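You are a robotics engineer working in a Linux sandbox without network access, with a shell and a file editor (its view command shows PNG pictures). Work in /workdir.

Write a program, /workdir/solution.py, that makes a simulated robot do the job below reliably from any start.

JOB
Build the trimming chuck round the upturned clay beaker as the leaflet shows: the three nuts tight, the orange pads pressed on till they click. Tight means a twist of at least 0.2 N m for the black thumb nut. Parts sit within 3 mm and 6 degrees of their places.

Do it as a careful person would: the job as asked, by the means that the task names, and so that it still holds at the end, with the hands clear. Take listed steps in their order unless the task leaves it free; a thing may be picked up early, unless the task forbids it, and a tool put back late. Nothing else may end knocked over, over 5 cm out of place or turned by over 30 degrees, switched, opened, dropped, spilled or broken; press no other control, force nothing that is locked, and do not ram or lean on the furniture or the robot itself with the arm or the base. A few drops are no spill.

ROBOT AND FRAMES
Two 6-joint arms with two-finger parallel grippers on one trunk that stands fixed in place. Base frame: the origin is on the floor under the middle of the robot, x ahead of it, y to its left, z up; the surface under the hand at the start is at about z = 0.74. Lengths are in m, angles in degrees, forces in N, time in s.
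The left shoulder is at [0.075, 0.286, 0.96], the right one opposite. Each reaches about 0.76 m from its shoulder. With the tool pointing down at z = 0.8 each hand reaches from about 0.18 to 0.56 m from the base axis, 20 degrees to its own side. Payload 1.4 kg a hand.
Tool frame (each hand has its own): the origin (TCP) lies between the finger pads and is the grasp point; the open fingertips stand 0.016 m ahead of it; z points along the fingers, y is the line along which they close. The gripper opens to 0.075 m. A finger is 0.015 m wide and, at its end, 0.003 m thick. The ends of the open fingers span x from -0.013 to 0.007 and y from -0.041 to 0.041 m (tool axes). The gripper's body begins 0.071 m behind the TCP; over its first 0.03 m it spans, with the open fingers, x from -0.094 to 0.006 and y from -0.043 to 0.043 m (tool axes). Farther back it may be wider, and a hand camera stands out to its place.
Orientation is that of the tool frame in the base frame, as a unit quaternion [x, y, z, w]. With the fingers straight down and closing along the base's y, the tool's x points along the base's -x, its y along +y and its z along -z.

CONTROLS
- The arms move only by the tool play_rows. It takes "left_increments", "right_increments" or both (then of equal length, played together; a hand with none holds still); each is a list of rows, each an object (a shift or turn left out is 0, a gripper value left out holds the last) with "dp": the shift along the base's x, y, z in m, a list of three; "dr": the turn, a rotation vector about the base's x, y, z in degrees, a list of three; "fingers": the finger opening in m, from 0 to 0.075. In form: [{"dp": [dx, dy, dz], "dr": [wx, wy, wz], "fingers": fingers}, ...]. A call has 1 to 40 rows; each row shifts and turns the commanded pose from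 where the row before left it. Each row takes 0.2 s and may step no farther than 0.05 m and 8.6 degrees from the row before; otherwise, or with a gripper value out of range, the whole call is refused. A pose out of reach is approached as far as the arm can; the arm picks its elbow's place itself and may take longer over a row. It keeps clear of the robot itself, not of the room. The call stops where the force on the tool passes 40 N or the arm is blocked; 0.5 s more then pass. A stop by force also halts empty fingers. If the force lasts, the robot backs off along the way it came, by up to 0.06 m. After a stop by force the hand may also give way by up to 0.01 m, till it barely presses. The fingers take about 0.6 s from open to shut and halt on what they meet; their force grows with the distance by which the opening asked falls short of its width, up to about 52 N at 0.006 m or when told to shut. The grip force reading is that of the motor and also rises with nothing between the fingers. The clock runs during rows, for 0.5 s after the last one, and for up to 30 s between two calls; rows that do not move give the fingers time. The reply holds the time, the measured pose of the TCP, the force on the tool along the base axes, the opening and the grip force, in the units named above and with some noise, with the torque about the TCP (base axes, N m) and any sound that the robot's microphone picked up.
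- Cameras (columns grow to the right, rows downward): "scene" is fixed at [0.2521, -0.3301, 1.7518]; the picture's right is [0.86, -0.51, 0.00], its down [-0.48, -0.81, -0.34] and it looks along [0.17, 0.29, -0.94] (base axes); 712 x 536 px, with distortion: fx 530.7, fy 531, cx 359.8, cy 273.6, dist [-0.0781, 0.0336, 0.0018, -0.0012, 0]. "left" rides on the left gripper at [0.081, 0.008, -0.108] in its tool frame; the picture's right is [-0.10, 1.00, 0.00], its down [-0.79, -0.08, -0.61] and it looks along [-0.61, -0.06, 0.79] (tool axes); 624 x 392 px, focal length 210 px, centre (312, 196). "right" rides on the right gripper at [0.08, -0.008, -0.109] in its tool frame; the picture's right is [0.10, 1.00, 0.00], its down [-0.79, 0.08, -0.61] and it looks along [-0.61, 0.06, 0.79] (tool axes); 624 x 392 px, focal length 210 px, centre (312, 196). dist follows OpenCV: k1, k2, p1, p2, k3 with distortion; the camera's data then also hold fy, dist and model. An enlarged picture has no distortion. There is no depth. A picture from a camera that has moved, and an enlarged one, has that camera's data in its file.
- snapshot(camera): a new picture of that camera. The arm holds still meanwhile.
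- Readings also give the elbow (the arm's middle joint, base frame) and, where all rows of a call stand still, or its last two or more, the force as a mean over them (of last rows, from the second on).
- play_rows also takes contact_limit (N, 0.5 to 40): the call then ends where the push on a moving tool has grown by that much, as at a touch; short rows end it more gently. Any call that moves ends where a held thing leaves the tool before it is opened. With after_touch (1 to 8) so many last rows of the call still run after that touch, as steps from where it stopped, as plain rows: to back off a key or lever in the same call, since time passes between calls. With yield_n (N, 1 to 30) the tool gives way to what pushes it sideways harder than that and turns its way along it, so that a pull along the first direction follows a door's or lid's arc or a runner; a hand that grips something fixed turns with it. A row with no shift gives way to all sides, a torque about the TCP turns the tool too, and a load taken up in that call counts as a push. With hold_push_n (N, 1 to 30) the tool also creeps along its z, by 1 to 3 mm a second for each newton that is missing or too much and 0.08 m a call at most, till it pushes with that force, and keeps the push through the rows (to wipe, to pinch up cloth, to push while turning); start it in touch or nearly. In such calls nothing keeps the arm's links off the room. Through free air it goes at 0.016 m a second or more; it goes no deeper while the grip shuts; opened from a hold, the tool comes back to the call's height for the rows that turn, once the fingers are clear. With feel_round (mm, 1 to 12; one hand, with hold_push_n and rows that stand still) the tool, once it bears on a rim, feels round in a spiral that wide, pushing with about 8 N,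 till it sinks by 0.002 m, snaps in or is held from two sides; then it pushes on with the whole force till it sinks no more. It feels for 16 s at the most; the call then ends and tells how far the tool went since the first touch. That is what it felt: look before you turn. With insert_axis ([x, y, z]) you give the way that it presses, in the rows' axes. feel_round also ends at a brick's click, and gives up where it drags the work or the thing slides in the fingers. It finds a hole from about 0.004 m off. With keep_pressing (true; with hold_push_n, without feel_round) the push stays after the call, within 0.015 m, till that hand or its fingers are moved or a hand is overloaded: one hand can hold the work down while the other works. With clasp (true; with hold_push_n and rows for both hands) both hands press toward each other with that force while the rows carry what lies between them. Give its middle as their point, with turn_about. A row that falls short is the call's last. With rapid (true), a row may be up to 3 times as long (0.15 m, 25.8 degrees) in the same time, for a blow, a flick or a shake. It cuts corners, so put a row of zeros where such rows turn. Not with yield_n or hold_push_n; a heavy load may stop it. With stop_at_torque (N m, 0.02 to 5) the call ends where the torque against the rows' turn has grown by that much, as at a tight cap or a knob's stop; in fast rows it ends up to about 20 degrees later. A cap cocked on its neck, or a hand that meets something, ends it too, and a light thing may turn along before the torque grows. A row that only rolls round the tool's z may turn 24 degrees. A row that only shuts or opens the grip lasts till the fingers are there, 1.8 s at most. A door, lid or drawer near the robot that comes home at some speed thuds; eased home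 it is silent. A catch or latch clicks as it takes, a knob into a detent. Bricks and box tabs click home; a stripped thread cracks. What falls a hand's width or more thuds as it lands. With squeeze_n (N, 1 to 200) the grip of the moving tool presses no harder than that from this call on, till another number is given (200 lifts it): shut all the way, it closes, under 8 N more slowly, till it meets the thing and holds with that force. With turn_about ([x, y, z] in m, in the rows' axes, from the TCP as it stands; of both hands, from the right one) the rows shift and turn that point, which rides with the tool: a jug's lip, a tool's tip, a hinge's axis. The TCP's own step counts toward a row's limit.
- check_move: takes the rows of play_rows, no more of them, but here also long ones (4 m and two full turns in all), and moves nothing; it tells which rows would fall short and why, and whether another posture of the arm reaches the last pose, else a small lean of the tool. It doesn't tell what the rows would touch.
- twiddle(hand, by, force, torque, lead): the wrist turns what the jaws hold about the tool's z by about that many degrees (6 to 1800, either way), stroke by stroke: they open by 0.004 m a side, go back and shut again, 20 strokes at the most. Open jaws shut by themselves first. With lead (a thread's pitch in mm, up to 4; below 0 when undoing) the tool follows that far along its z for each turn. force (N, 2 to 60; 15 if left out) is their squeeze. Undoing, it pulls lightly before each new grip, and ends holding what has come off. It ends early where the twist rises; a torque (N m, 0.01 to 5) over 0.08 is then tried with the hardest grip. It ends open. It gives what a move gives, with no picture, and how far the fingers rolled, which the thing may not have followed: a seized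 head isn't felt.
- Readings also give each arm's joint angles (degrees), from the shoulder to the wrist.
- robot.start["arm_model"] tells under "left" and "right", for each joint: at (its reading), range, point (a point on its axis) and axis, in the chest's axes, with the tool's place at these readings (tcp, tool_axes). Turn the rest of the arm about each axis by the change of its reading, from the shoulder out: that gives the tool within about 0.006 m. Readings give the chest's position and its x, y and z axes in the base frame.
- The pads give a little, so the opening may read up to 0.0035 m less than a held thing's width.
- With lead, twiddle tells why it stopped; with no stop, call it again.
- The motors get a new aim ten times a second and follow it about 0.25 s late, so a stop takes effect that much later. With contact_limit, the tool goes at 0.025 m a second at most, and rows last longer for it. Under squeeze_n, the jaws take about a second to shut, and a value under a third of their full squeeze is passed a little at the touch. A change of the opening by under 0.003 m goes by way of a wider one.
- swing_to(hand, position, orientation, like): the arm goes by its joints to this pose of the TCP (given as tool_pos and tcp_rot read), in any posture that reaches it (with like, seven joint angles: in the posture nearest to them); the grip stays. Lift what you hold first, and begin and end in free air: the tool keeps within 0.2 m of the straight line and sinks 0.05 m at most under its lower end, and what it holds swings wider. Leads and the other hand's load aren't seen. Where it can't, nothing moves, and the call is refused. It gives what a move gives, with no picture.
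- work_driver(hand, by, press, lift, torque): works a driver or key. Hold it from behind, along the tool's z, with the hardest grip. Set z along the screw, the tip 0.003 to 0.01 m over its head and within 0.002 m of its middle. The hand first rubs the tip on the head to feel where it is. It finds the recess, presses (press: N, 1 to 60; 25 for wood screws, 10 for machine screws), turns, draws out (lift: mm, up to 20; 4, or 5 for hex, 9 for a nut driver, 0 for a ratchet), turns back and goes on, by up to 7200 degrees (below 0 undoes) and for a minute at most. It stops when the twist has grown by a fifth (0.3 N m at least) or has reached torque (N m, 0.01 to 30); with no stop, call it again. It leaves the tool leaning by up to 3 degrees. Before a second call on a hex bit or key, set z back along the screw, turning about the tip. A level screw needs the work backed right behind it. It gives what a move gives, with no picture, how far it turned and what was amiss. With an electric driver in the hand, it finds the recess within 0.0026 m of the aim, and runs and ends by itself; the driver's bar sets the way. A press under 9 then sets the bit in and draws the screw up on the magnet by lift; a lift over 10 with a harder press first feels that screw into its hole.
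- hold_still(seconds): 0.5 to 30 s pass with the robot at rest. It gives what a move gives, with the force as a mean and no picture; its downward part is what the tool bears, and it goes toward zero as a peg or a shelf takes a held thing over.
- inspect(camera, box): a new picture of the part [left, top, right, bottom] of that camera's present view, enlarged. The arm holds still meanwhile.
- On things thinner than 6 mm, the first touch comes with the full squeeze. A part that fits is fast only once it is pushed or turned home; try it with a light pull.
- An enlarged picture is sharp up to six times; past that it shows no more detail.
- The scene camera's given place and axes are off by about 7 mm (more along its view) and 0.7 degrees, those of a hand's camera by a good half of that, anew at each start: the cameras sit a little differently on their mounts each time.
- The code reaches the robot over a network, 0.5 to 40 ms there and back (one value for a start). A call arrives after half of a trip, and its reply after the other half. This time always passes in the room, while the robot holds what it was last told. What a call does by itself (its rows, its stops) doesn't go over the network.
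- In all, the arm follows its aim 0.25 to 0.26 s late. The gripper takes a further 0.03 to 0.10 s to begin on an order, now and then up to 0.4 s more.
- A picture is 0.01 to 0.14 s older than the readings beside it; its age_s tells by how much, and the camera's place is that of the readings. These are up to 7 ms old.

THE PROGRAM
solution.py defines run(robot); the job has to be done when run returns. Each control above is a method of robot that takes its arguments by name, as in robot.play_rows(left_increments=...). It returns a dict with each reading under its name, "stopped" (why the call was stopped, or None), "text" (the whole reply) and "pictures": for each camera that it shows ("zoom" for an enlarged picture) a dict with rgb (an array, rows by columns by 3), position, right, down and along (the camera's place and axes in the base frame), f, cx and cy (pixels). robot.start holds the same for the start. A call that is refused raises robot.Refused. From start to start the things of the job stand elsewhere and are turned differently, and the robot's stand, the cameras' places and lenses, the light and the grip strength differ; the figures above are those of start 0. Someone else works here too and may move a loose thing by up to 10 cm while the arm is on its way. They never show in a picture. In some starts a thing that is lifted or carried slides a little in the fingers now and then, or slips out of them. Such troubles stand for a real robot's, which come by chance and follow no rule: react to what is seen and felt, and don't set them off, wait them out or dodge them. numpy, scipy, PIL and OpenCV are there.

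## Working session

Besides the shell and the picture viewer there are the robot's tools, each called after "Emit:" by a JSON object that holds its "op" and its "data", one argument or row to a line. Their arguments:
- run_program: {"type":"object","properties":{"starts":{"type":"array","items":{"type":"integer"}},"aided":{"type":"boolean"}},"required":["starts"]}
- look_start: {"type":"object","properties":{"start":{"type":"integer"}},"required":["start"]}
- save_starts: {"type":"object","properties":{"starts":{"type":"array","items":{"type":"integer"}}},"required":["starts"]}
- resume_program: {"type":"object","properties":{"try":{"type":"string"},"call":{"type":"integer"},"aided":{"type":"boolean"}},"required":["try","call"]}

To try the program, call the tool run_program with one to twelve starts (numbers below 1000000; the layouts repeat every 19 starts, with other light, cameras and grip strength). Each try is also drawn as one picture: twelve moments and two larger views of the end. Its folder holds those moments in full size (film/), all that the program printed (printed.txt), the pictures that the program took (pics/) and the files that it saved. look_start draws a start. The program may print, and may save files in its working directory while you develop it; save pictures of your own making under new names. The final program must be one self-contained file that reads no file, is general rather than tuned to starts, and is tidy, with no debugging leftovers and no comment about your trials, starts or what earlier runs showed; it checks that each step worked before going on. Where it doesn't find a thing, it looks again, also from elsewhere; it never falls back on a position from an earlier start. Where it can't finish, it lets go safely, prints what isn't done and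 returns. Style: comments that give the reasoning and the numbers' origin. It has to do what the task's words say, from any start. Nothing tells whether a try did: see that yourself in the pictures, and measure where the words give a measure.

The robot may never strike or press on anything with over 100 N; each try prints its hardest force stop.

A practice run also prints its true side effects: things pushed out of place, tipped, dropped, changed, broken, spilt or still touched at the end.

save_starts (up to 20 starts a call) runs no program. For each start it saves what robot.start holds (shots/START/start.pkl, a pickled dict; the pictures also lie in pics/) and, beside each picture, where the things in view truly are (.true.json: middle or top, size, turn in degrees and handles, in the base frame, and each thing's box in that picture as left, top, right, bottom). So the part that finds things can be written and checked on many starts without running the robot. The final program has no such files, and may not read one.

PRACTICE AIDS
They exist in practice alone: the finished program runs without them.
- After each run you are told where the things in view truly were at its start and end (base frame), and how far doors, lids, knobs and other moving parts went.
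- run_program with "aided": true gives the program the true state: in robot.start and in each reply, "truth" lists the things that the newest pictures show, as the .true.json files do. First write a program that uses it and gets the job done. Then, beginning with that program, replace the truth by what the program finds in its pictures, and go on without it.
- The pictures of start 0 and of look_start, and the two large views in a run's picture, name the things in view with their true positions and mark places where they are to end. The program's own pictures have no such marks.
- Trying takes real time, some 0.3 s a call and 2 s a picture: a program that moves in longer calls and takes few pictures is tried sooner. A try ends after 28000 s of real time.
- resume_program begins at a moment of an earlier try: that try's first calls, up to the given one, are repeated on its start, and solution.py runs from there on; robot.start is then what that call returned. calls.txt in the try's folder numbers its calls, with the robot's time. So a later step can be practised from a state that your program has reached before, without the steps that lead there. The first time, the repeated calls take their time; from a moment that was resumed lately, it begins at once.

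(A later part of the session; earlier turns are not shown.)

```bash
cd /workdir; ls -la . src dev runs; cat src/10_geom.py
```

```text
.:
total 44
drwxr-xr-x  9 agent agent 4096 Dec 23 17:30 .
drwxr-xr-x 22 root  root  4096 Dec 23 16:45 ..
drwxr-xr-x  3 agent agent 4096 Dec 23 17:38 dev
drwxr-xr-x  2 agent agent 4096 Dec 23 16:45 pics
drwxr-xr-x  9 agent agent 4096 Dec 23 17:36 runs
drwxr-xr-x 21 agent agent 4096 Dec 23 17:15 shots
-rw-r--r--  1 agent agent 1744 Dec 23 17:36 solution.py
drwxr-xr-x  2 agent agent 4096 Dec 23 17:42 src
drwxr-xr-x  3 agent agent 4096 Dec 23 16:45 start0
drwxr-xr-x  2 agent agent 4096 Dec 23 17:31 tmp

dev:
total 52
drwxr-xr-x 3 agent agent 4096 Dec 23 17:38 .
drwxr-xr-x 9 agent agent 4096 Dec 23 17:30 ..
drwxr-xr-x 2 agent agent 4096 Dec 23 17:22 __pycache__
-rw-r--r-- 1 agent agent 2337 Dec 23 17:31 dims.py
-rw-r--r-- 1 agent agent 2166 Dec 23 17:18 kin0.py
-rw-r--r-- 1 agent agent 1192 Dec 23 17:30 lib.py
-rw-r--r-- 1 agent agent  606 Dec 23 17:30 m1.py
-rw-r--r-- 1 agent agent 1327 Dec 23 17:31 m2.py
-rw-r--r-- 1 agent agent 3268 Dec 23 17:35 m3.py
-rw-r--r-- 1 agent agent 2068 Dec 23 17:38 m4.py
-rw-r--r-- 1 agent agent 1413 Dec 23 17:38 m5.py
-rw-r--r-- 1 agent agent  583 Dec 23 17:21 mont.py
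-rw-r--r-- 1 agent agent 1441 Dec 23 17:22 x.py

runs:
total 36
drwxr-xr-x 9 agent agent 4096 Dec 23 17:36 .
drwxr-xr-x 9 agent agent 4096 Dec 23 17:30 ..
drwxr-xr-x 4 agent agent 4096 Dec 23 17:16 002_start0
drwxr-xr-x 4 agent agent 4096 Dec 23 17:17 003_start3
drwxr-xr-x 4 agent agent 4096 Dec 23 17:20 004_start0
drwxr-xr-x 4 agent agent 4096 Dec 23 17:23 005_start0
drwxr-xr-x 4 agent agent 4096 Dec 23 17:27 006_start0
drwxr-xr-x 4 agent agent 4096 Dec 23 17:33 007_start0
drwxr-xr-x 4 agent agent 4096 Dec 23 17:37 008_start0

src:
total 48
drwxr-xr-x 2 agent agent 4096 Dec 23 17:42 .
drwxr-xr-x 9 agent agent 4096 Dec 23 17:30 ..
-rw-r--r-- 1 agent agent 6404 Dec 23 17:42 10_geom.py
-rw-r--r-- 1 agent agent 9161 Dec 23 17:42 20_fit.py
-rw-r--r-- 1 agent agent 5902 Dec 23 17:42 30_parts.py
-rw-r--r-- 1 agent agent 9968 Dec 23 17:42 40_arm.py
import functools
import itertools

import cv2
import numpy as np
from scipy import ndimage
from scipy.linalg import block_diag
from scipy.spatial import ConvexHull
from scipy.spatial.transform import Rotation

MM = 0.001
DEG = np.pi / 180
UP = np.array([0.0, 0.0, 1.0])


# ---------------------------------------------------------------- poses

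def rot(vector):
    """Rotation matrix of a rotation vector."""
    return cv2.Rodrigues(np.asarray(vector, float))[0]


def rotvec(matrix):
    return Rotation.from_matrix(matrix).as_rotvec()


def frame(position=(0, 0, 0), axes=None):
    pose = np.eye(4)
    pose[:3, 3] = position
    if axes is not None:
        pose[:3, :3] = axes
    return pose


def upright(x, y, z, yaw=0.0):
    return frame((x, y, z), rot(UP * yaw))


def inverse(pose):
    axes = pose[:3, :3].T
    return frame(-axes @ pose[:3, 3], axes)


def carry(pose, points):
    return np.asarray(points) @ pose[:3, :3].T + pose[:3, 3]


def nudged(pose, step):
    """The pose shifted by step[:3] and turned about its own origin by step[3:]."""
    return frame(pose[:3, 3] + step[:3], rot(step[3:]) @ pose[:3, :3])


def shifted(pose, shift):
    return frame(pose[:3, 3] + shift, pose[:3, :3])


def raised(pose, height):
    return shifted(pose, UP * height)


def gap(pose, base):
    """The step that nudges base into pose."""
    return np.r_[pose[:3, 3] - base[:3, 3], rotvec(pose[:3, :3] @ base[:3, :3].T)]


def heading(pose):
    return np.arctan2(pose[1, 0], pose[0, 0])


def tilt(pose):
    return np.arccos(np.clip(pose[2, 2], -1, 1))


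def wrap(angle):
    return (angle + np.pi) % (2 * np.pi) - np.pi


def norm(vector):
    return np.linalg.norm(vector, axis=-1)


def unit(vector):
    return vector / np.maximum(norm(vector), 1e-12)[..., None]


def apart(a, b):
    """Level distance between two poses."""
    return norm(a[:2, 3] - b[:2, 3])


# ---------------------------------------------------------------- shapes

class Convex:
    """A convex solid, kept as the planes that bound it."""

    def __init__(self, points):
        self.points = np.asarray(points, float)
        self.planes = np.unique(ConvexHull(self.points).equations.round(7), axis=0)
        self.middle = (self.points.min(0) + self.points.max(0)) / 2
        self.reach = norm(self.points - self.middle).max()

    def distance(self, points):
        """Distance of points from the solid (a little short beside its edges)."""
        return (points @ self.planes[:, :3].T + self.planes[:, 3]).max(-1)

    def hides(self, points, eye, grow):
        """Whether the solid, grown by that much, lies between each point and the eye."""
        start = points @ self.planes[:, :3].T + self.planes[:, 3] - grow
        rate = (eye - points) @ self.planes[:, :3].T
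        rate = np.where(np.abs(rate) < 1e-12, 1e-12, rate)
        cross = -start / rate
        enter = np.where(rate < 0, cross, 0).max(1)
        leave = np.where(rate > 0, cross, 1).min(1)
        return enter < leave


def corners(xs, ys, zs):
    return np.array(list(itertools.product(xs, ys, zs)), float)


def ring(radius, height, count):
    angle = np.arange(count) * 2 * np.pi / count
    return np.c_[radius * np.cos(angle), radius * np.sin(angle), np.full(count, height)]


class Shape:
    """A part as its visible edges and the convex solids that it is made of.

    The builders take millimetres and an optional place within the part.
    """

    def __init__(self):
        self.circles, self.flanks, self.lines, self.solids = [], [], [], []

    def turned(self, profile, rims, at=np.eye(4)):
        """A body of revolution from (radius, height) pairs; rims index its sharp ones."""
        profile = np.array(profile, float) * MM
        self.circles += [(at, *profile[i]) for i in rims]
        for low, high in zip(profile, profile[1:]):
            if high[1] > low[1]:
                self.solids.append(Convex(carry(at, np.r_[ring(*low, 24), ring(*high, 24)])))
            if high[1] - low[1] > 2.4 * MM:
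                self.flanks.append((at, *low, *high))
        return self

    def hole(self, radius, height, at=np.eye(4)):
        self.circles.append((at, radius * MM, height * MM))
        return self

    def block(self, xs, ys, zs, at=np.eye(4)):
        points = corners(xs, ys, zs) * MM
        self.solids.append(Convex(carry(at, points)))
        for a, b in itertools.combinations(points, 2):
            if np.count_nonzero(a - b) == 1:
                self.lines.append(carry(at, [a, b]))
        return self

    def edges(self, eye, step):
        """Points a step apart on every edge and outline seen from eye, and their tangents."""
        points, tangents = [], []
        for at, radius, height in self.circles:
            circle = ring(radius, height, int(np.clip(2 * np.pi * radius / step, 16, 700)))
            points.append(carry(at, circle))
            tangents.append(np.cross(UP, circle) / radius @ at[:3, :3].T)
        lines = list(self.lines)
        for at, r0, z0, r1, z1 in self.flanks:
            # The outline of a cone is where its normal is square to the line of sight.
            x, y, z = carry(inverse(at), eye)
            cosine = (r0 + (z - z0) * (r1 - r0) / (z1 - z0)) / max(np.hypot(x, y), 1e-9)
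            if abs(cosine) < 0.98:
                for angle in np.arctan2(y, x) + np.array([-1, 1]) * np.arccos(cosine):
                    c, s = np.cos(angle), np.sin(angle)
                    lines.append(carry(at, [[r0 * c, r0 * s, z0], [r1 * c, r1 * s, z1]]))
        for a, b in lines:
            count = int(np.clip(norm(b - a) / step, 1, 200))
            points.append(a + np.outer((np.arange(count) + 0.5) / count, b - a))
            tangents.append(np.tile(unit(b - a), (count, 1)))
        return np.concatenate(points), np.concatenate(tangents)


def hidden(points, eye, blockers):
    """Which points are covered; blockers are (solids, pose, margin)."""
    covered = np.zeros(len(points), bool)
    for solids, pose, grow in blockers:
        back = inverse(pose)
        local, source = carry(back, points), carry(back, eye)
        rays = unit(local - source)
        for solid in solids:
            near = norm(np.cross(rays, solid.middle - source)) < solid.reach + 2 * abs(grow)
            near &= ~covered
            if near.any():
                covered[near] = solid.hides(local[near], source, grow)
    return covered
```

```bash
cd /workdir; cat src/20_fit.py src/30_parts.py
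```

```text
# ---------------------------------------------------------------- fitting shapes to pictures

class Picture:
    """An enlarged (hence undistorted) picture and the camera pose that came with it."""

    def __init__(self, data):
        self.rgb = np.ascontiguousarray(data["rgb"])
        self.f = float(data["f"])
        self.centre = np.array([data["cx"], data["cy"]]) - 0.5  # pixel indices, not corners
        u, _, vt = np.linalg.svd(np.array([data["right"], data["down"], data["along"]]).T)
        self.given = frame(data["position"], u @ vt)
        self.size = np.array(self.rgb.shape[1::-1])
        # The root lifts edges between dark things (nut, fingers) nearer to those of light ones.
        self.tone = cv2.GaussianBlur(16 * np.sqrt(self.rgb.astype(np.float32) + 8), (0, 0), 0.8)

    def project(self, camera, points):
        local = carry(inverse(camera), points)
        depth = np.maximum(local[..., 2], 1e-3)
        return local[..., :2] / depth[..., None] * self.f + self.centre, depth

    def rays(self, camera, pixels):
        flat = (np.asarray(pixels, float) - self.centre) / self.f
        return np.concatenate([flat, np.ones_like(flat[..., :1])], -1) @ camera[:3, :3].T

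    def ground(self, camera, pixels, height):
        """Where the rays through pixels meet the level plane at that height."""
        rays = self.rays(camera, pixels)
        return camera[:3, 3] + rays * ((height - camera[2, 3]) / rays[..., 2])[..., None]

    def inside(self, pixels, border=3):
        return ((pixels >= border) & (pixels < self.size - border)).all(-1)

    def steps(self, pixels, normals, reach):
        """Strength of the colour step at each whole offset up to reach along the normals."""
        offsets = np.arange(-reach - 1, reach + 2)
        line = pixels[:, None] + offsets[None, :, None] * normals[:, None]
        along = normals[:, None, ::-1] * [1, -1]
        colour = sum(cv2.remap(self.tone, (line + k * along).astype(np.float32), None,
                               cv2.INTER_LINEAR, borderMode=cv2.BORDER_REPLICATE)
                     for k in (-1.5, 0, 1.5)) / 3
        return norm(colour[:, 2:] - colour[:, :-2]) / 2


class Unknown:
    """A pose to be fitted: its first guess within its parent, and the doubt (covariance) of that."""

    def __init__(self, guess, doubt=None, parent=None):
        self.local = self.guess = guess
        self.doubt = self.spread = doubt
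        self.parent = parent

    @property
    def pose(self):
        return self.parent.pose @ self.local if self.parent else self.local

    def chain(self):
        """This pose and those it rides on, as far as they are free to change."""
        return ([] if self.doubt is None else [self]) + (self.parent.chain() if self.parent else [])


def doubt(shift, turn):
    """Covariance of a pose from its likely error in millimetres and degrees."""
    error = np.r_[np.broadcast_to(shift, 3) * MM, np.broadcast_to(turn, 3) * DEG]
    return np.diag(error ** 2 + 1e-12)


class Sighting:
    """One shape in one picture: ties the pose of a camera to the pose of a thing."""

    FAINT = 2.2  # colour step per pixel that the grain of a picture seldom reaches

    def __init__(self, picture, camera, shape, thing, blockers=lambda: ()):
        self.picture, self.camera, self.shape, self.thing = picture, camera, shape, thing
        self.blockers = blockers
        self.count, self.matched = 0, 0

    def trace(self, spacing=4.0):
        """Lay out the edge points that should be visible at the present poses."""
        picture, camera, pose = self.picture, self.camera.pose, self.thing.pose
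        eye = camera[:3, 3]
        step = spacing * norm(pose[:3, 3] - eye) / picture.f
        local, tangents = self.shape.edges(carry(inverse(pose), eye), step)
        points = carry(pose, local)
        pixels, depth = picture.project(camera, points)
        ahead = picture.project(camera, points + 1e-4 * tangents @ pose[:3, :3].T)[0]
        keep = picture.inside(pixels) & (depth > 0.02)
        blockers = [(self.shape.solids, pose, -0.05 * MM), *self.blockers()]
        keep[keep] = ~hidden(points[keep], eye, blockers)
        self.local, self.pixels = local[keep], pixels[keep]
        self.normals = unit(ahead - pixels)[keep][:, ::-1] * [1, -1]
        self.count = len(self.local)

    def search(self, reach):
        """Note every colour step within reach of each edge point."""
        self.trace()
        self.matched = 0
        if self.count:
            steps = self.picture.steps(self.pixels, self.normals, reach + 1)
            before, here, after = steps[:, :-2], steps[:, 1:-1], steps[:, 2:]
            peak = (here >= before) & (here > after) & (here > self.FAINT)
            bend = np.minimum(before - 2 * here + after, -1e-6)
            self.offsets = np.arange(-reach, reach + 1) + np.clip((before - after) / bend / 2, -1, 1)
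            self.worth = peak * here ** 2 / (here ** 2 + (2 * self.FAINT) ** 2)

    def misses(self, width):
        """Each point's distance (pixels) from its likeliest step, and the trust in that pairing."""
        pixels = self.picture.project(self.camera.pose, carry(self.thing.pose, self.local))[0]
        miss = self.offsets - ((pixels - self.pixels) * self.normals).sum(1)[:, None]
        trust = self.worth / (1 + (miss / width) ** 2) ** 2
        best = np.arange(self.count), trust.argmax(1)
        return miss[best], trust[best]

    def slopes(self, unknowns):
        """How far each point moves along its normal as each of the unknowns is nudged."""
        camera = self.camera.pose
        points = carry(self.thing.pose, self.local)
        local = carry(inverse(camera), points)
        radial = (self.normals * local[:, :2]).sum(1) / local[:, 2]
        pull = np.c_[self.normals, -radial] * (self.picture.f / local[:, 2:]) @ camera[:3, :3].T
        slopes = np.zeros((self.count, len(unknowns), 6))
        for sign, end in ((1, self.thing), (-1, self.camera)):
            for link in end.chain():
                axes = link.parent.pose[:3, :3] if link.parent else np.eye(3)
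                lever = np.cross(points - link.pose[:3, 3], pull)
                slopes[:, unknowns.index(link)] += sign * np.c_[pull @ axes, lever @ axes]
        return slopes.reshape(self.count, -1)

    @property
    def share(self):
        return self.matched / max(self.count, 1)


def adjust(sightings, widths=(6, 3, 1.5, 1.0)):
    """Fit all poses at once: robust least squares on the edges, from coarse to fine."""
    unknowns = list(dict.fromkeys(u for s in sightings for u in s.thing.chain() + s.camera.chain()))
    firmness = block_diag(*(np.linalg.inv(u.doubt) for u in unknowns))
    for width in widths:
        for sighting in sightings:
            sighting.search(int(2.5 * width + 2))
        for _ in range(4):
            normal = firmness.copy()
            force = firmness @ np.concatenate([gap(u.guess, u.local) for u in unknowns])
            for sighting in (s for s in sightings if s.count):
                miss, trust = sighting.misses(width)
                sighting.matched = int(((np.abs(miss) < 1.5) & (trust > 0.02)).sum())
                # Neighbouring points share their errors, so some ten count as one.
                weight = trust / (10 * (0.4 * width) ** 2)
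                slopes = sighting.slopes(unknowns)
                normal += slopes.T @ (slopes * weight[:, None])
                force += slopes.T @ (weight * miss)
            scale = np.outer(*[np.diag(normal) ** -0.5] * 2)
            spread = np.linalg.inv(normal * scale) * scale
            step = spread @ force
            for i, unknown in enumerate(unknowns):
                own = slice(6 * i, 6 * i + 6)
                unknown.local, unknown.spread = nudged(unknown.local, step[own]), spread[own, own]


def best_shift(sightings, reach, slack=2.0):
    """The picture shift (pixels) that lays the shapes best on edges running their way."""
    picture = sightings[0].picture
    for sighting in sightings:
        sighting.trace(spacing=6.0)
    pixels = np.concatenate([s.pixels for s in sightings])
    normals = np.concatenate([s.normals for s in sightings])
    if len(pixels) < 8:
        return np.zeros(2), 0.0
    dx, dy = (cv2.Sobel(picture.tone, cv2.CV_32F, *d, scale=1 / 8) for d in ((1, 0), (0, 1)))
    xx, xy, yy = (dx * dx).sum(2), (dx * dy).sum(2), (dy * dy).sum(2)
    strength = xx + yy
    # Doubled angles make an edge count alike from either side, and clutter cancel out.
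    field = np.dstack([xx - yy, 2 * xy]) / (strength + (2 * Sighting.FAINT) ** 2)[..., None]
    field = cv2.GaussianBlur(field, (0, 0), slack) * slack
    field = np.pad(field, ((reach, reach), (reach, reach), (0, 0)))
    wanted = np.c_[normals[:, 0] ** 2 - normals[:, 1] ** 2, 2 * normals.prod(1)].astype(np.float32)
    score = np.zeros((2 * reach + 1, 2 * reach + 1), np.float32)
    for (x, y), way in zip(pixels.round().astype(int), wanted):
        score += field[y:y + 2 * reach + 1, x:x + 2 * reach + 1] @ way
    y, x = np.unravel_index(score.argmax(), score.shape)
    return np.array([x, y]) - reach, float(score.max()) / len(pixels)


# ---------------------------------------------------------------- the parts and the hand
# Sizes are the kit's own, in millimetres, taken from enlarged pictures of each part.
# A part's origin is the middle of its underside; the slider's lies under its socket,
# with x running to its stud hole. The plate's origin is the middle of its face.

TABLE = 0.74
PLATE_FACE = TABLE + 38 * MM
STUD_CIRCLE = 92.6 * MM
STUD_HEIGHT = 22.5 * MM
SLIDER_SPAN = 42.4 * MM     # from the socket to the stud hole
SLIDER_BAR = 11.8 * MM
SOCKET_MOUTH = 22 * MM
ROD_COLLAR = 59 * MM        # top of the collar, on which the pad comes to rest
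SLOTS = [upright(0, 0, 0, k * 120 * DEG) for k in range(3)]


def plate_shape():
    shape = Shape().turned([(112, -15.5), (112, 0)], [0, 1]).hole(6.6, 0)
    for slot in SLOTS:
        for side in (-1, 1):
            shape.block((62.7, 106.9), (12.5 * side, 16.5 * side), (0, 4), slot)
        shape.turned([(2.8, 0), (2.8, 21.7), (1.9, 22.6)], [2], slot @ frame((STUD_CIRCLE, 0, 0)))
    return shape


SHAPES = {
    "plate": plate_shape(),
    "slider": Shape().turned([(10.6, 0), (10.6, 20.7), (9.1, 22.2)], [0, 1, 2]).hole(5.2, 22.2)
                     .block((9.2, 56.2), (-11.9, 11.9), (0, 11.6))
                     .hole(3.6, 11.6, frame((SLIDER_SPAN, 0, 0))),
    "nut": Shape().turned([(12.8, 0), (13.6, 2), (13.6, 13), (13, 14)], [0, 3]).hole(3.4, 14),
    "pin": Shape().turned([(5, 0), (6, 1), (6, 45), (5, 46)], [1, 2, 3]),
    "cone": Shape().turned([(29.6, 0), (29.6, 10), (21.1, 24)], [0, 2]).hole(6.3, 24),
    "beaker": Shape().turned([(35.7, 0), (26.6, 103), (26.1, 105)], [0, 2]),
    "rod": Shape().turned([(3, 0), (4, 1), (4, 55), (7.5, 55), (7.5, 59), (4, 59), (4, 71), (3, 72)],
                          [1, 3, 4, 6, 7]),
    "pad": Shape().turned([(19, 0), (19, 16), (17, 18)], [0, 1, 2]),
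    "spinner": Shape().turned([(21, 0), (21, 5), (10, 7.5), (10, 18), (8.5, 19.4)], [0, 1, 2, 4]),
}

# How each part is held: width between the fingers, height of the fingertips over its
# underside (mm), and squeeze (N). The tips stay above whatever the part is set into or
# between; the damp clay gets a light grip.
GRIPS = {
    "slider": (21.2, 13.5, 200), "nut": (27.0, 3.5, 200), "pin": (12.0, 29.0, 200),
    "cone": (59.2, 3.0, 200), "beaker": (56.0, 80.0, 20), "rod": (8.0, 60.5, 200),
    "pad": (38.0, 4.0, 200), "spinner": (20.0, 9.0, 200),
}
WIDE_OPEN = 0.075
PAD_MIDDLE = np.array([-1.5, 0, 7]) * MM    # tool frame: the middle of the fingers' narrow ends
FINGER_ENDS = np.array([[6.5, 0, 16], [-5, 0, 16]]) * MM
# A finger's sections from its tip back: tool z, far edge's x, thickness.
FINGER = [(16, -5, 2.6), (-13, -27, 7.7), (-46, -58, 21), (-59, -94, 25), (-73, -94, 25)]


def finger_outline():
    """The edges of the open fingers that the hand's own camera sees against the room."""
    shape = Shape()
    inner = [(-5, 0, 14), (-8.7, 0, 10), (-16.1, 0, 2), (-21.6, 0, -6), (-26.3, 0, -14)]
    outer = [(6, 2.5, 14), (6, 3.4, 10), (6, 7.7, -14), (6, 21, -46)]
    for side in (-1, 1):
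        for edge in ([(4, 0, 14)] + inner, outer):
            points = (np.array(edge) * MM + [0, WIDE_OPEN / 2, 0]) * [1, side, 1]
            shape.lines += list(zip(points, points[1:]))
    return shape


@functools.lru_cache(None)
def hand_solids(opening_mm, side):
    """Fingers, gripper body, wrist, camera and camera stalk, in the tool frame."""
    pieces = [[(x, sign * (opening_mm / 2 + y), z) for z, far, thick in ends
               for x in (6.5, far) for y in (0, thick)]
              for sign in (-1, 1) for ends in zip(FINGER, FINGER[1:])]
    across = 9 if side == "left" else -9
    cube = corners((-13, 13), (-13, 13), (-13, 13)) @ rot([0, -37.7 * DEG, 0]).T
    pieces += [corners((-94, 6), (-46, 46), (-97, -71)),
               np.r_[ring(31, -95, 8), ring(31, -200, 8)] + [-44, 0, 0],
               cube + [91.5, across, -124],
               corners((-15, 85), (0, across), (-133, -121))]
    return [Convex(np.array(piece) * MM) for piece in pieces]


def skin(solids, step):
    """Points about a step apart on the solids' surfaces."""
    found = []
    for solid in solids:
        for corner in solid.points[ConvexHull(solid.points).simplices]:
            n = int(norm(corner - np.roll(corner, 1, 0)).max() / step * 1.5) + 1
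            shares = np.array([(i, j, n - i - j) for i in range(n + 1) for j in range(n + 1 - i)])
            found.append(shares / n @ corner)
    points = np.concatenate(found)
    thinned = points[np.unique((points / step).round(), axis=0, return_index=True)[1]]
    return np.concatenate([thinned] + [s.points for s in solids if len(s.points) <= 16])


@functools.lru_cache(None)
def hand_skin(opening_mm, side):
    solids = hand_solids(opening_mm, side)
    return np.r_[skin([solids[0], solids[4]], 4 * MM), skin(solids, 11 * MM)]


@functools.lru_cache(None)
def part_skin(kind):
    return skin(SHAPES[kind].solids, 5 * MM)


class Thing:
    """A part, where it is believed to be, and how sure that is."""

    def __init__(self, kind, pose, spread=None):
        self.kind, self.pose, self.spread = kind, pose, spread
        self.shape = SHAPES[kind]
        self.fitted = False     # built into the chuck
        self.slot = None

    @property
    def place(self):
        return self.pose[:3, 3]


def tool_axes(azimuth, pitch, roll=0.0):
    """Fingers pointing down, leant by pitch toward azimuth, then rolled about themselves."""
    return rot(UP * azimuth) @ rot([0, -pitch, 0]) @ np.diag([-1.0, 1, -1]) @ rot(UP * roll)


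def grip_pose(kind, pose, azimuth, pitch):
    """The tool pose that holds an upright part with its axis through the middle of the pads."""
    axes = tool_axes(azimuth, pitch)
    position = pose[:3, 3] - axes @ PAD_MIDDLE
    position[2] = pose[2, 3] + GRIPS[kind][1] * MM - (FINGER_ENDS @ axes[2]).min()
    return frame(position, axes)
```

```bash
cd /workdir; cat src/40_arm.py; cat dev/lib.py dev/x.py dev/mont.py
```

```text
# ---------------------------------------------------------------- the arms

class Trouble(Exception):
    """A step did not work out; the text says how."""


class Linkage:
    """Closed-form kinematics of one arm, from the lengths in the robot's own arm model."""

    def __init__(self, model, chest):
        used = [0, 1, 3, 4, 5, 6]   # the model's third joint does not exist on this arm
        points = np.array(model["point"])[used] + chest
        axes = unit(np.array(model["axis"])[used])
        self.limits = np.array(model["range"])[used] * DEG
        self.base = points[0] * [1, 1, 0]
        out = unit((points[3] - self.base) * [1, 1, 0])
        tool = frame(np.array(model["tcp"]) + chest, np.array(model["tool_axes"]).T)
        wrist = points[4] + axes[4] * ((points[5] - points[4]) @ axes[4])
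        self.wrist = carry(inverse(tool), wrist)
        self.shoulder = np.array([(points[1] - self.base) @ out, points[1][2]])
        self.links = norm(np.diff([*points[1:4], wrist], axis=0))
        # The readings of the model's own pose fix the zero and the sense of every joint.
        across = np.cross(UP, out)
        self.sense = np.sign([axes[0] @ UP, *(axes[1:4] @ across), axes[4] @ out,
                              axes[5] @ tool[:3, 2]])
        self.zero = 0.0
        self.zero = np.array(model["at"])[used] * DEG - self.solve(tool)[0]

    def solve(self, poses):
        """Joint angles for tool poses, with the joints' points and axes and the spare reach."""
        z, y = poses[..., :3, 2], poses[..., :3, 1]
        wrist = poses[..., :3, :3] @ self.wrist + poses[..., :3, 3]
        out = unit((wrist - self.base) * [1, 1, 0])
        across = np.cross(UP, out)

        def dot(a, b):
            return (a * b).sum(-1)

        def in_plane(angle):
            return np.sin(angle)[..., None] * out + np.cos(angle)[..., None] * UP

        last = unit(z - dot(z, across)[..., None] * across)
        shoulder = self.base + self.shoulder[0] * out + self.shoulder[1] * UP
        fourth = wrist - self.links[2] * last
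        line = fourth - shoulder
        upper, fore, span = self.links[0], self.links[1], norm(line)
        bend = np.arccos(np.clip((span ** 2 - upper ** 2 - fore ** 2) / (2 * upper * fore), -1, 1))
        lift = (np.arctan2(dot(line, out), line[..., 2])
                - np.arctan2(fore * np.sin(bend), upper + fore * np.cos(bend)))
        dip = np.pi - np.arctan2(dot(last, out), -last[..., 2])
        swivel = np.cross(last, across)
        side = np.cross(swivel, z)
        angles = np.stack([np.arctan2(out[..., 1], out[..., 0]), lift, bend, dip - lift - bend,
                           np.arcsin(dot(z, across)),
                           np.arctan2(dot(np.cross(side, y), z), dot(side, y))], -1)
        points = [self.base + 0 * out, shoulder, shoulder + upper * in_plane(lift), fourth, wrist, wrist]
        axes = [UP + 0 * out, across, across, across, swivel, z]
        return (angles * self.sense + self.zero, np.stack(points, -2), np.stack(axes, -2),
                upper + fore - span)

    def room(self, poses):
        """How far inside the workspace poses lie (m); a degree of a joint counts as 2 mm."""
        angles, _, _, spare = self.solve(poses)
        inside = np.minimum(angles - self.limits[:, 0], self.limits[:, 1] - angles)
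        inside[..., 2] = self.limits[2, 1] - angles[..., 2]    # a straight elbow is in spare
        return np.minimum(spare, inside.min(-1) / DEG * 2 * MM)


class Arm:
    """One arm: its commands, and a Kalman filter on where its tool truly is.

    The tool's true pose differs from the reading by a shift and turn of the whole arm, an
    offset in each joint, sag in the three pitch joints, and a rest that changes with posture.
    """

    REST = doubt(1.2, 0.35)

    def __init__(self, robot, side):
        self.robot, self.side = robot, side
        start = robot.start
        self.linkage = Linkage(start["arm_model"][side], np.array(start["chest position"]))
        self.error = np.zeros(21)
        # Sized by the stated errors: a centimetre for the whole, degrees in the wrist.
        self.covariance = block_diag(
            doubt((12, 12, 4), (0.3, 0.3, 0.7)),
            np.diag((np.array([0.7, 0.7, 1, 2, 2, 2, 1.5, 2, 6]) * DEG) ** 2), self.REST)
        self.angles = None
        self.take(start)
        self.command, self.asked = self.reading, self.opening
        self.given_mount = inverse(self.reading) @ Picture(start["pictures"][side]).given
        self.mount = self.given_mount
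        self.held = self.grip = self.grip_spread = None

    def take(self, reply):
        side = self.side
        self.opening = reply[side + "_gripper_width"]
        self.force = np.array(reply[side + "_ft_force"])
        self.torque = np.array(reply[side + "_ft_torque"])
        self.note(frame(reply[side + "_tool_pos"],
                        Rotation.from_quat(reply[side + "_tcp_rot"]).as_matrix()))

    def note(self, reading):
        """Take in a new reading; the more the joints moved, the less the old rest says."""
        angles = self.linkage.solve(reading)[0]
        if self.angles is not None:
            kept = np.r_[np.ones(15), np.full(6, np.exp(-norm(angles - self.angles) / (25 * DEG)))]
            self.error *= kept
            self.covariance *= np.outer(kept, kept)
            self.covariance[15:, 15:] += self.REST * (1 - kept[-1] ** 2)
        self.reading, self.angles = reading, angles

    def effect(self, reading):
        """How each entry of the error nudges the tool at that reading."""
        angles, points, axes, _ = self.linkage.solve(reading)
        tip = reading[:3, 3]
        joints = np.c_[np.cross(axes, tip - points), axes].T
        whole = np.eye(6)
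        whole[:3, 3:] = np.cross(np.eye(3), tip - points[1]).T
        levers = np.cross(UP, (points[4] + tip) / 2 - points[1:4]) @ axes[1]
        kept = np.exp(-norm(angles - self.angles) / (25 * DEG))
        return np.c_[whole, joints, joints[:, 1:4] * levers, kept * np.eye(6)]

    @property
    def pose(self):
        return nudged(self.reading, self.effect(self.reading) @ self.error)

    @property
    def spread(self):
        effect = self.effect(self.reading)
        return effect @ self.covariance @ effect.T

    def learn(self, tool):
        """Fold a fit of the tool's pose, begun from pose and spread, into the filter."""
        gain = self.covariance @ self.effect(self.reading).T @ np.linalg.inv(tool.doubt)
        self.error += gain @ gap(tool.local, tool.guess)
        self.covariance -= gain @ (tool.doubt - tool.spread) @ gain.T
        self.covariance[15:, 15:] += doubt(0.1, 0.03)   # readings are steady to 0.1 mm

    def as_read(self, pose):
        """The reading at which the tool will truly be at that pose."""
        reading = pose
        for _ in range(2):
            reading = nudged(pose, -self.effect(reading) @ self.error)
        return reading

    def room(self, poses):
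        """The linkage's room at true poses that lie near each other."""
        poses = np.array(poses)
        middle = poses.reshape(-1, 4, 4)[poses.size // 32]
        step = gap(self.as_read(middle), middle)
        poses[..., :3, 3] += step[:3]
        poses[..., :3, :3] = rot(step[3:]) @ poses[..., :3, :3]
        return self.linkage.room(poses)

    def solids(self, opening=None):
        return hand_solids(round((self.opening if opening is None else opening) / MM), self.side)

    def skin(self, opening=None):
        opening = self.opening if opening is None else opening
        return hand_skin(2 * round(opening / MM / 2), self.side)

    def bearing(self, place):
        """Direction and distance of a place from the arm's base."""
        x, y = (np.asarray(place)[:2] - self.linkage.base[:2])
        return np.arctan2(y, x), np.hypot(x, y)

    def play(self, commands, fingers=None, **options):
        """Send command poses (as read), one a row; fingers is one opening or one for each row."""
        rows, last, text = [], self.command, ""
        for command, opening in zip(commands, np.broadcast_to(fingers, len(commands))):
            step = gap(command, last)
            parts = int(max(norm(step[:3]) / 0.049, norm(step[3:]) / (8.5 * DEG))) + 1
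            row = {"dp": (step[:3] / parts).tolist(), "dr": (step[3:] / DEG / parts).tolist()}
            if opening is not None:
                row["fingers"] = self.asked = float(np.clip(opening, 0, WIDE_OPEN))
            rows += [row] * parts
            last = command
        for first in range(0, len(rows), 40):
            reply = self.robot.play_rows(**{self.side + "_increments": rows[first:first + 40]},
                                         **options)
            self.take(reply)
            text += reply["text"]
            if reply["stopped"] or "out of reach" in reply["text"]:
                # The controller has dropped the rest and goes on from where the tool got to.
                self.command = self.reading
                return False, text
        self.command = last
        return True, text

    def follow(self, poses, fingers=None, **options):
        """Go through true poses; a last row of rest lets the arm catch up."""
        commands = [self.as_read(pose) for pose in poses]
        if not self.play(commands + commands[-1:], fingers, **options)[0]:
            raise Trouble(f"the {self.side} arm was stopped on its way")

    def glide(self, pose, step=6 * MM, fingers=None):
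        """A short straight move."""
        self.follow(between(self.pose, pose, step), fingers)

    def set_fingers(self, opening, **options):
        return self.play([self.command] * 2, opening, **options)[1]


def between(start, end, step, turn=6 * DEG):
    """Poses along the straight way, the end included."""
    way = gap(end, start)
    count = int(max(norm(way[:3]) / step, norm(way[3:]) / turn)) + 1
    return [nudged(start, way * (i + 1) / count) for i in range(count)]
import glob,pickle,json,sys
for _f in sorted(glob.glob('/workdir/src/*.py')): exec(compile(open(_f).read(),_f,'exec'))
np.set_printoptions(precision=2,suppress=True,linewidth=170)
def loadpic(path):
    d=json.load(open(path.replace('.png','.json'))); d['rgb']=cv2.imread(path)[...,::-1]; return Picture(d)
def draw(sightings,scale=1,img=None):
    p=sightings[0].picture
    im=cv2.resize(p.rgb[...,::-1],None,fx=scale,fy=scale,interpolation=cv2.INTER_CUBIC) if img is None else img
    for s in sightings:
        s.search(4)
        if not s.count: continue
        miss,tr=s.misses(1.0)
        for q,m,t in zip(s.pixels,miss,tr):
            c=(0,255,0) if abs(m)<1.5 and t>0.02 else (255,0,255)
            x,y=((q+0.5)*scale-0.5).round().astype(int)
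            im[y:y+1+(scale>1),x:x+1+(scale>1)]=c
    return im
def tile(ims,cols,path):
    h=max(i.shape[0] for i in ims); w=max(i.shape[1] for i in ims)
    T=[np.pad(i,((0,h-i.shape[0]),(0,w-i.shape[1]),(0,0))) for i in ims]
    while len(T)%cols: T.append(np.zeros((h,w,3),np.uint8))
    cv2.imwrite(path,np.vstack([np.hstack(T[i:i+cols]) for i in range(0,len(T),cols)]))
def show6(v): return np.r_[v[:3]*1000,v[3:]/DEG].round(2)
import numpy as np, os, time, pickle
from scipy.spatial.transform import Rotation as Rot
def pose(r,h): return np.array(r[h+'_tool_pos']), Rot.from_quat(r[h+'_tcp_rot']).as_matrix()
def ori(yaw,pitch,roll=0):
    return Rot.from_euler('z',yaw,degrees=True).as_matrix()@Rot.from_euler('y',-pitch,degrees=True).as_matrix()@np.diag([-1.,1,-1])@Rot.from_euler('z',roll,degrees=True).as_matrix()
class X:
    def __init__(s,robot):
        s.robot=robot; s.cmd={h:pose(robot.start,h) for h in ('left','right')}
    def go(s,h,p,R=None,f=None,step=0.03,**k):
        p=np.array(p,float); p0,R0=s.cmd[h]
        if R is None: R=R0
        w=np.degrees(Rot.from_matrix(R@R0.T).as_rotvec())
        n=int(min(40,max(1,np.ceil(np.linalg.norm(p-p0)/step),np.ceil(np.linalg.norm(w)/8))))
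        rows=[{'dp':((p-p0)/n).tolist(),'dr':(w/n).tolist()} for i in range(n)]
        if f is not None: rows[0]['fingers']=f
        r=s.robot.play_rows(**{h+'_increments':rows},**k)
        s.cmd[h]=(p,R)
        pp,RR=pose(r,h)
        if r['stopped']: s.cmd[h]=(pp,RR)
        print('go',p,'err',((pp-p)*1000).round(1),np.degrees(Rot.from_matrix(RR@R.T).as_rotvec()).round(2),r['stopped'],r[h+'_ft_force'],r[h+'_gripper_width'],r[h+'_joint angles'],[l for l in r['text'].split('\n') if not l.startswith(('left','right','chest','time_s'))])
        return r
def tr(r,name):
    return [(t['centre'],t['yaw'],t['tilt']) for t in r['truth'] if name in t['name']]
import sys,cv2,numpy as np
out=sys.argv[1]; cols=int(sys.argv[2]); w=int(sys.argv[3])
ims=[cv2.imread(f) for f in sys.argv[4:]]
h=max(int(round(i.shape[0]*w/i.shape[1])) for i in ims)
T=[]
for f,i in zip(sys.argv[4:],ims):
    i=cv2.resize(i,(w,int(round(i.shape[0]*w/i.shape[1]))),interpolation=cv2.INTER_AREA)
    t=np.zeros((h,w,3),np.uint8); t[:i.shape[0]]=i
    cv2.putText(t,f.split('/')[-1][:-4],(3,14),0,0.5,(0,255,255),1); T.append(t)
while len(T)%cols: T.append(np.zeros((h,w,3),np.uint8))
cv2.imwrite(out,np.vstack([np.hstack(T[i:i+cols]) for i in range(0,len(T),cols)]))
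```

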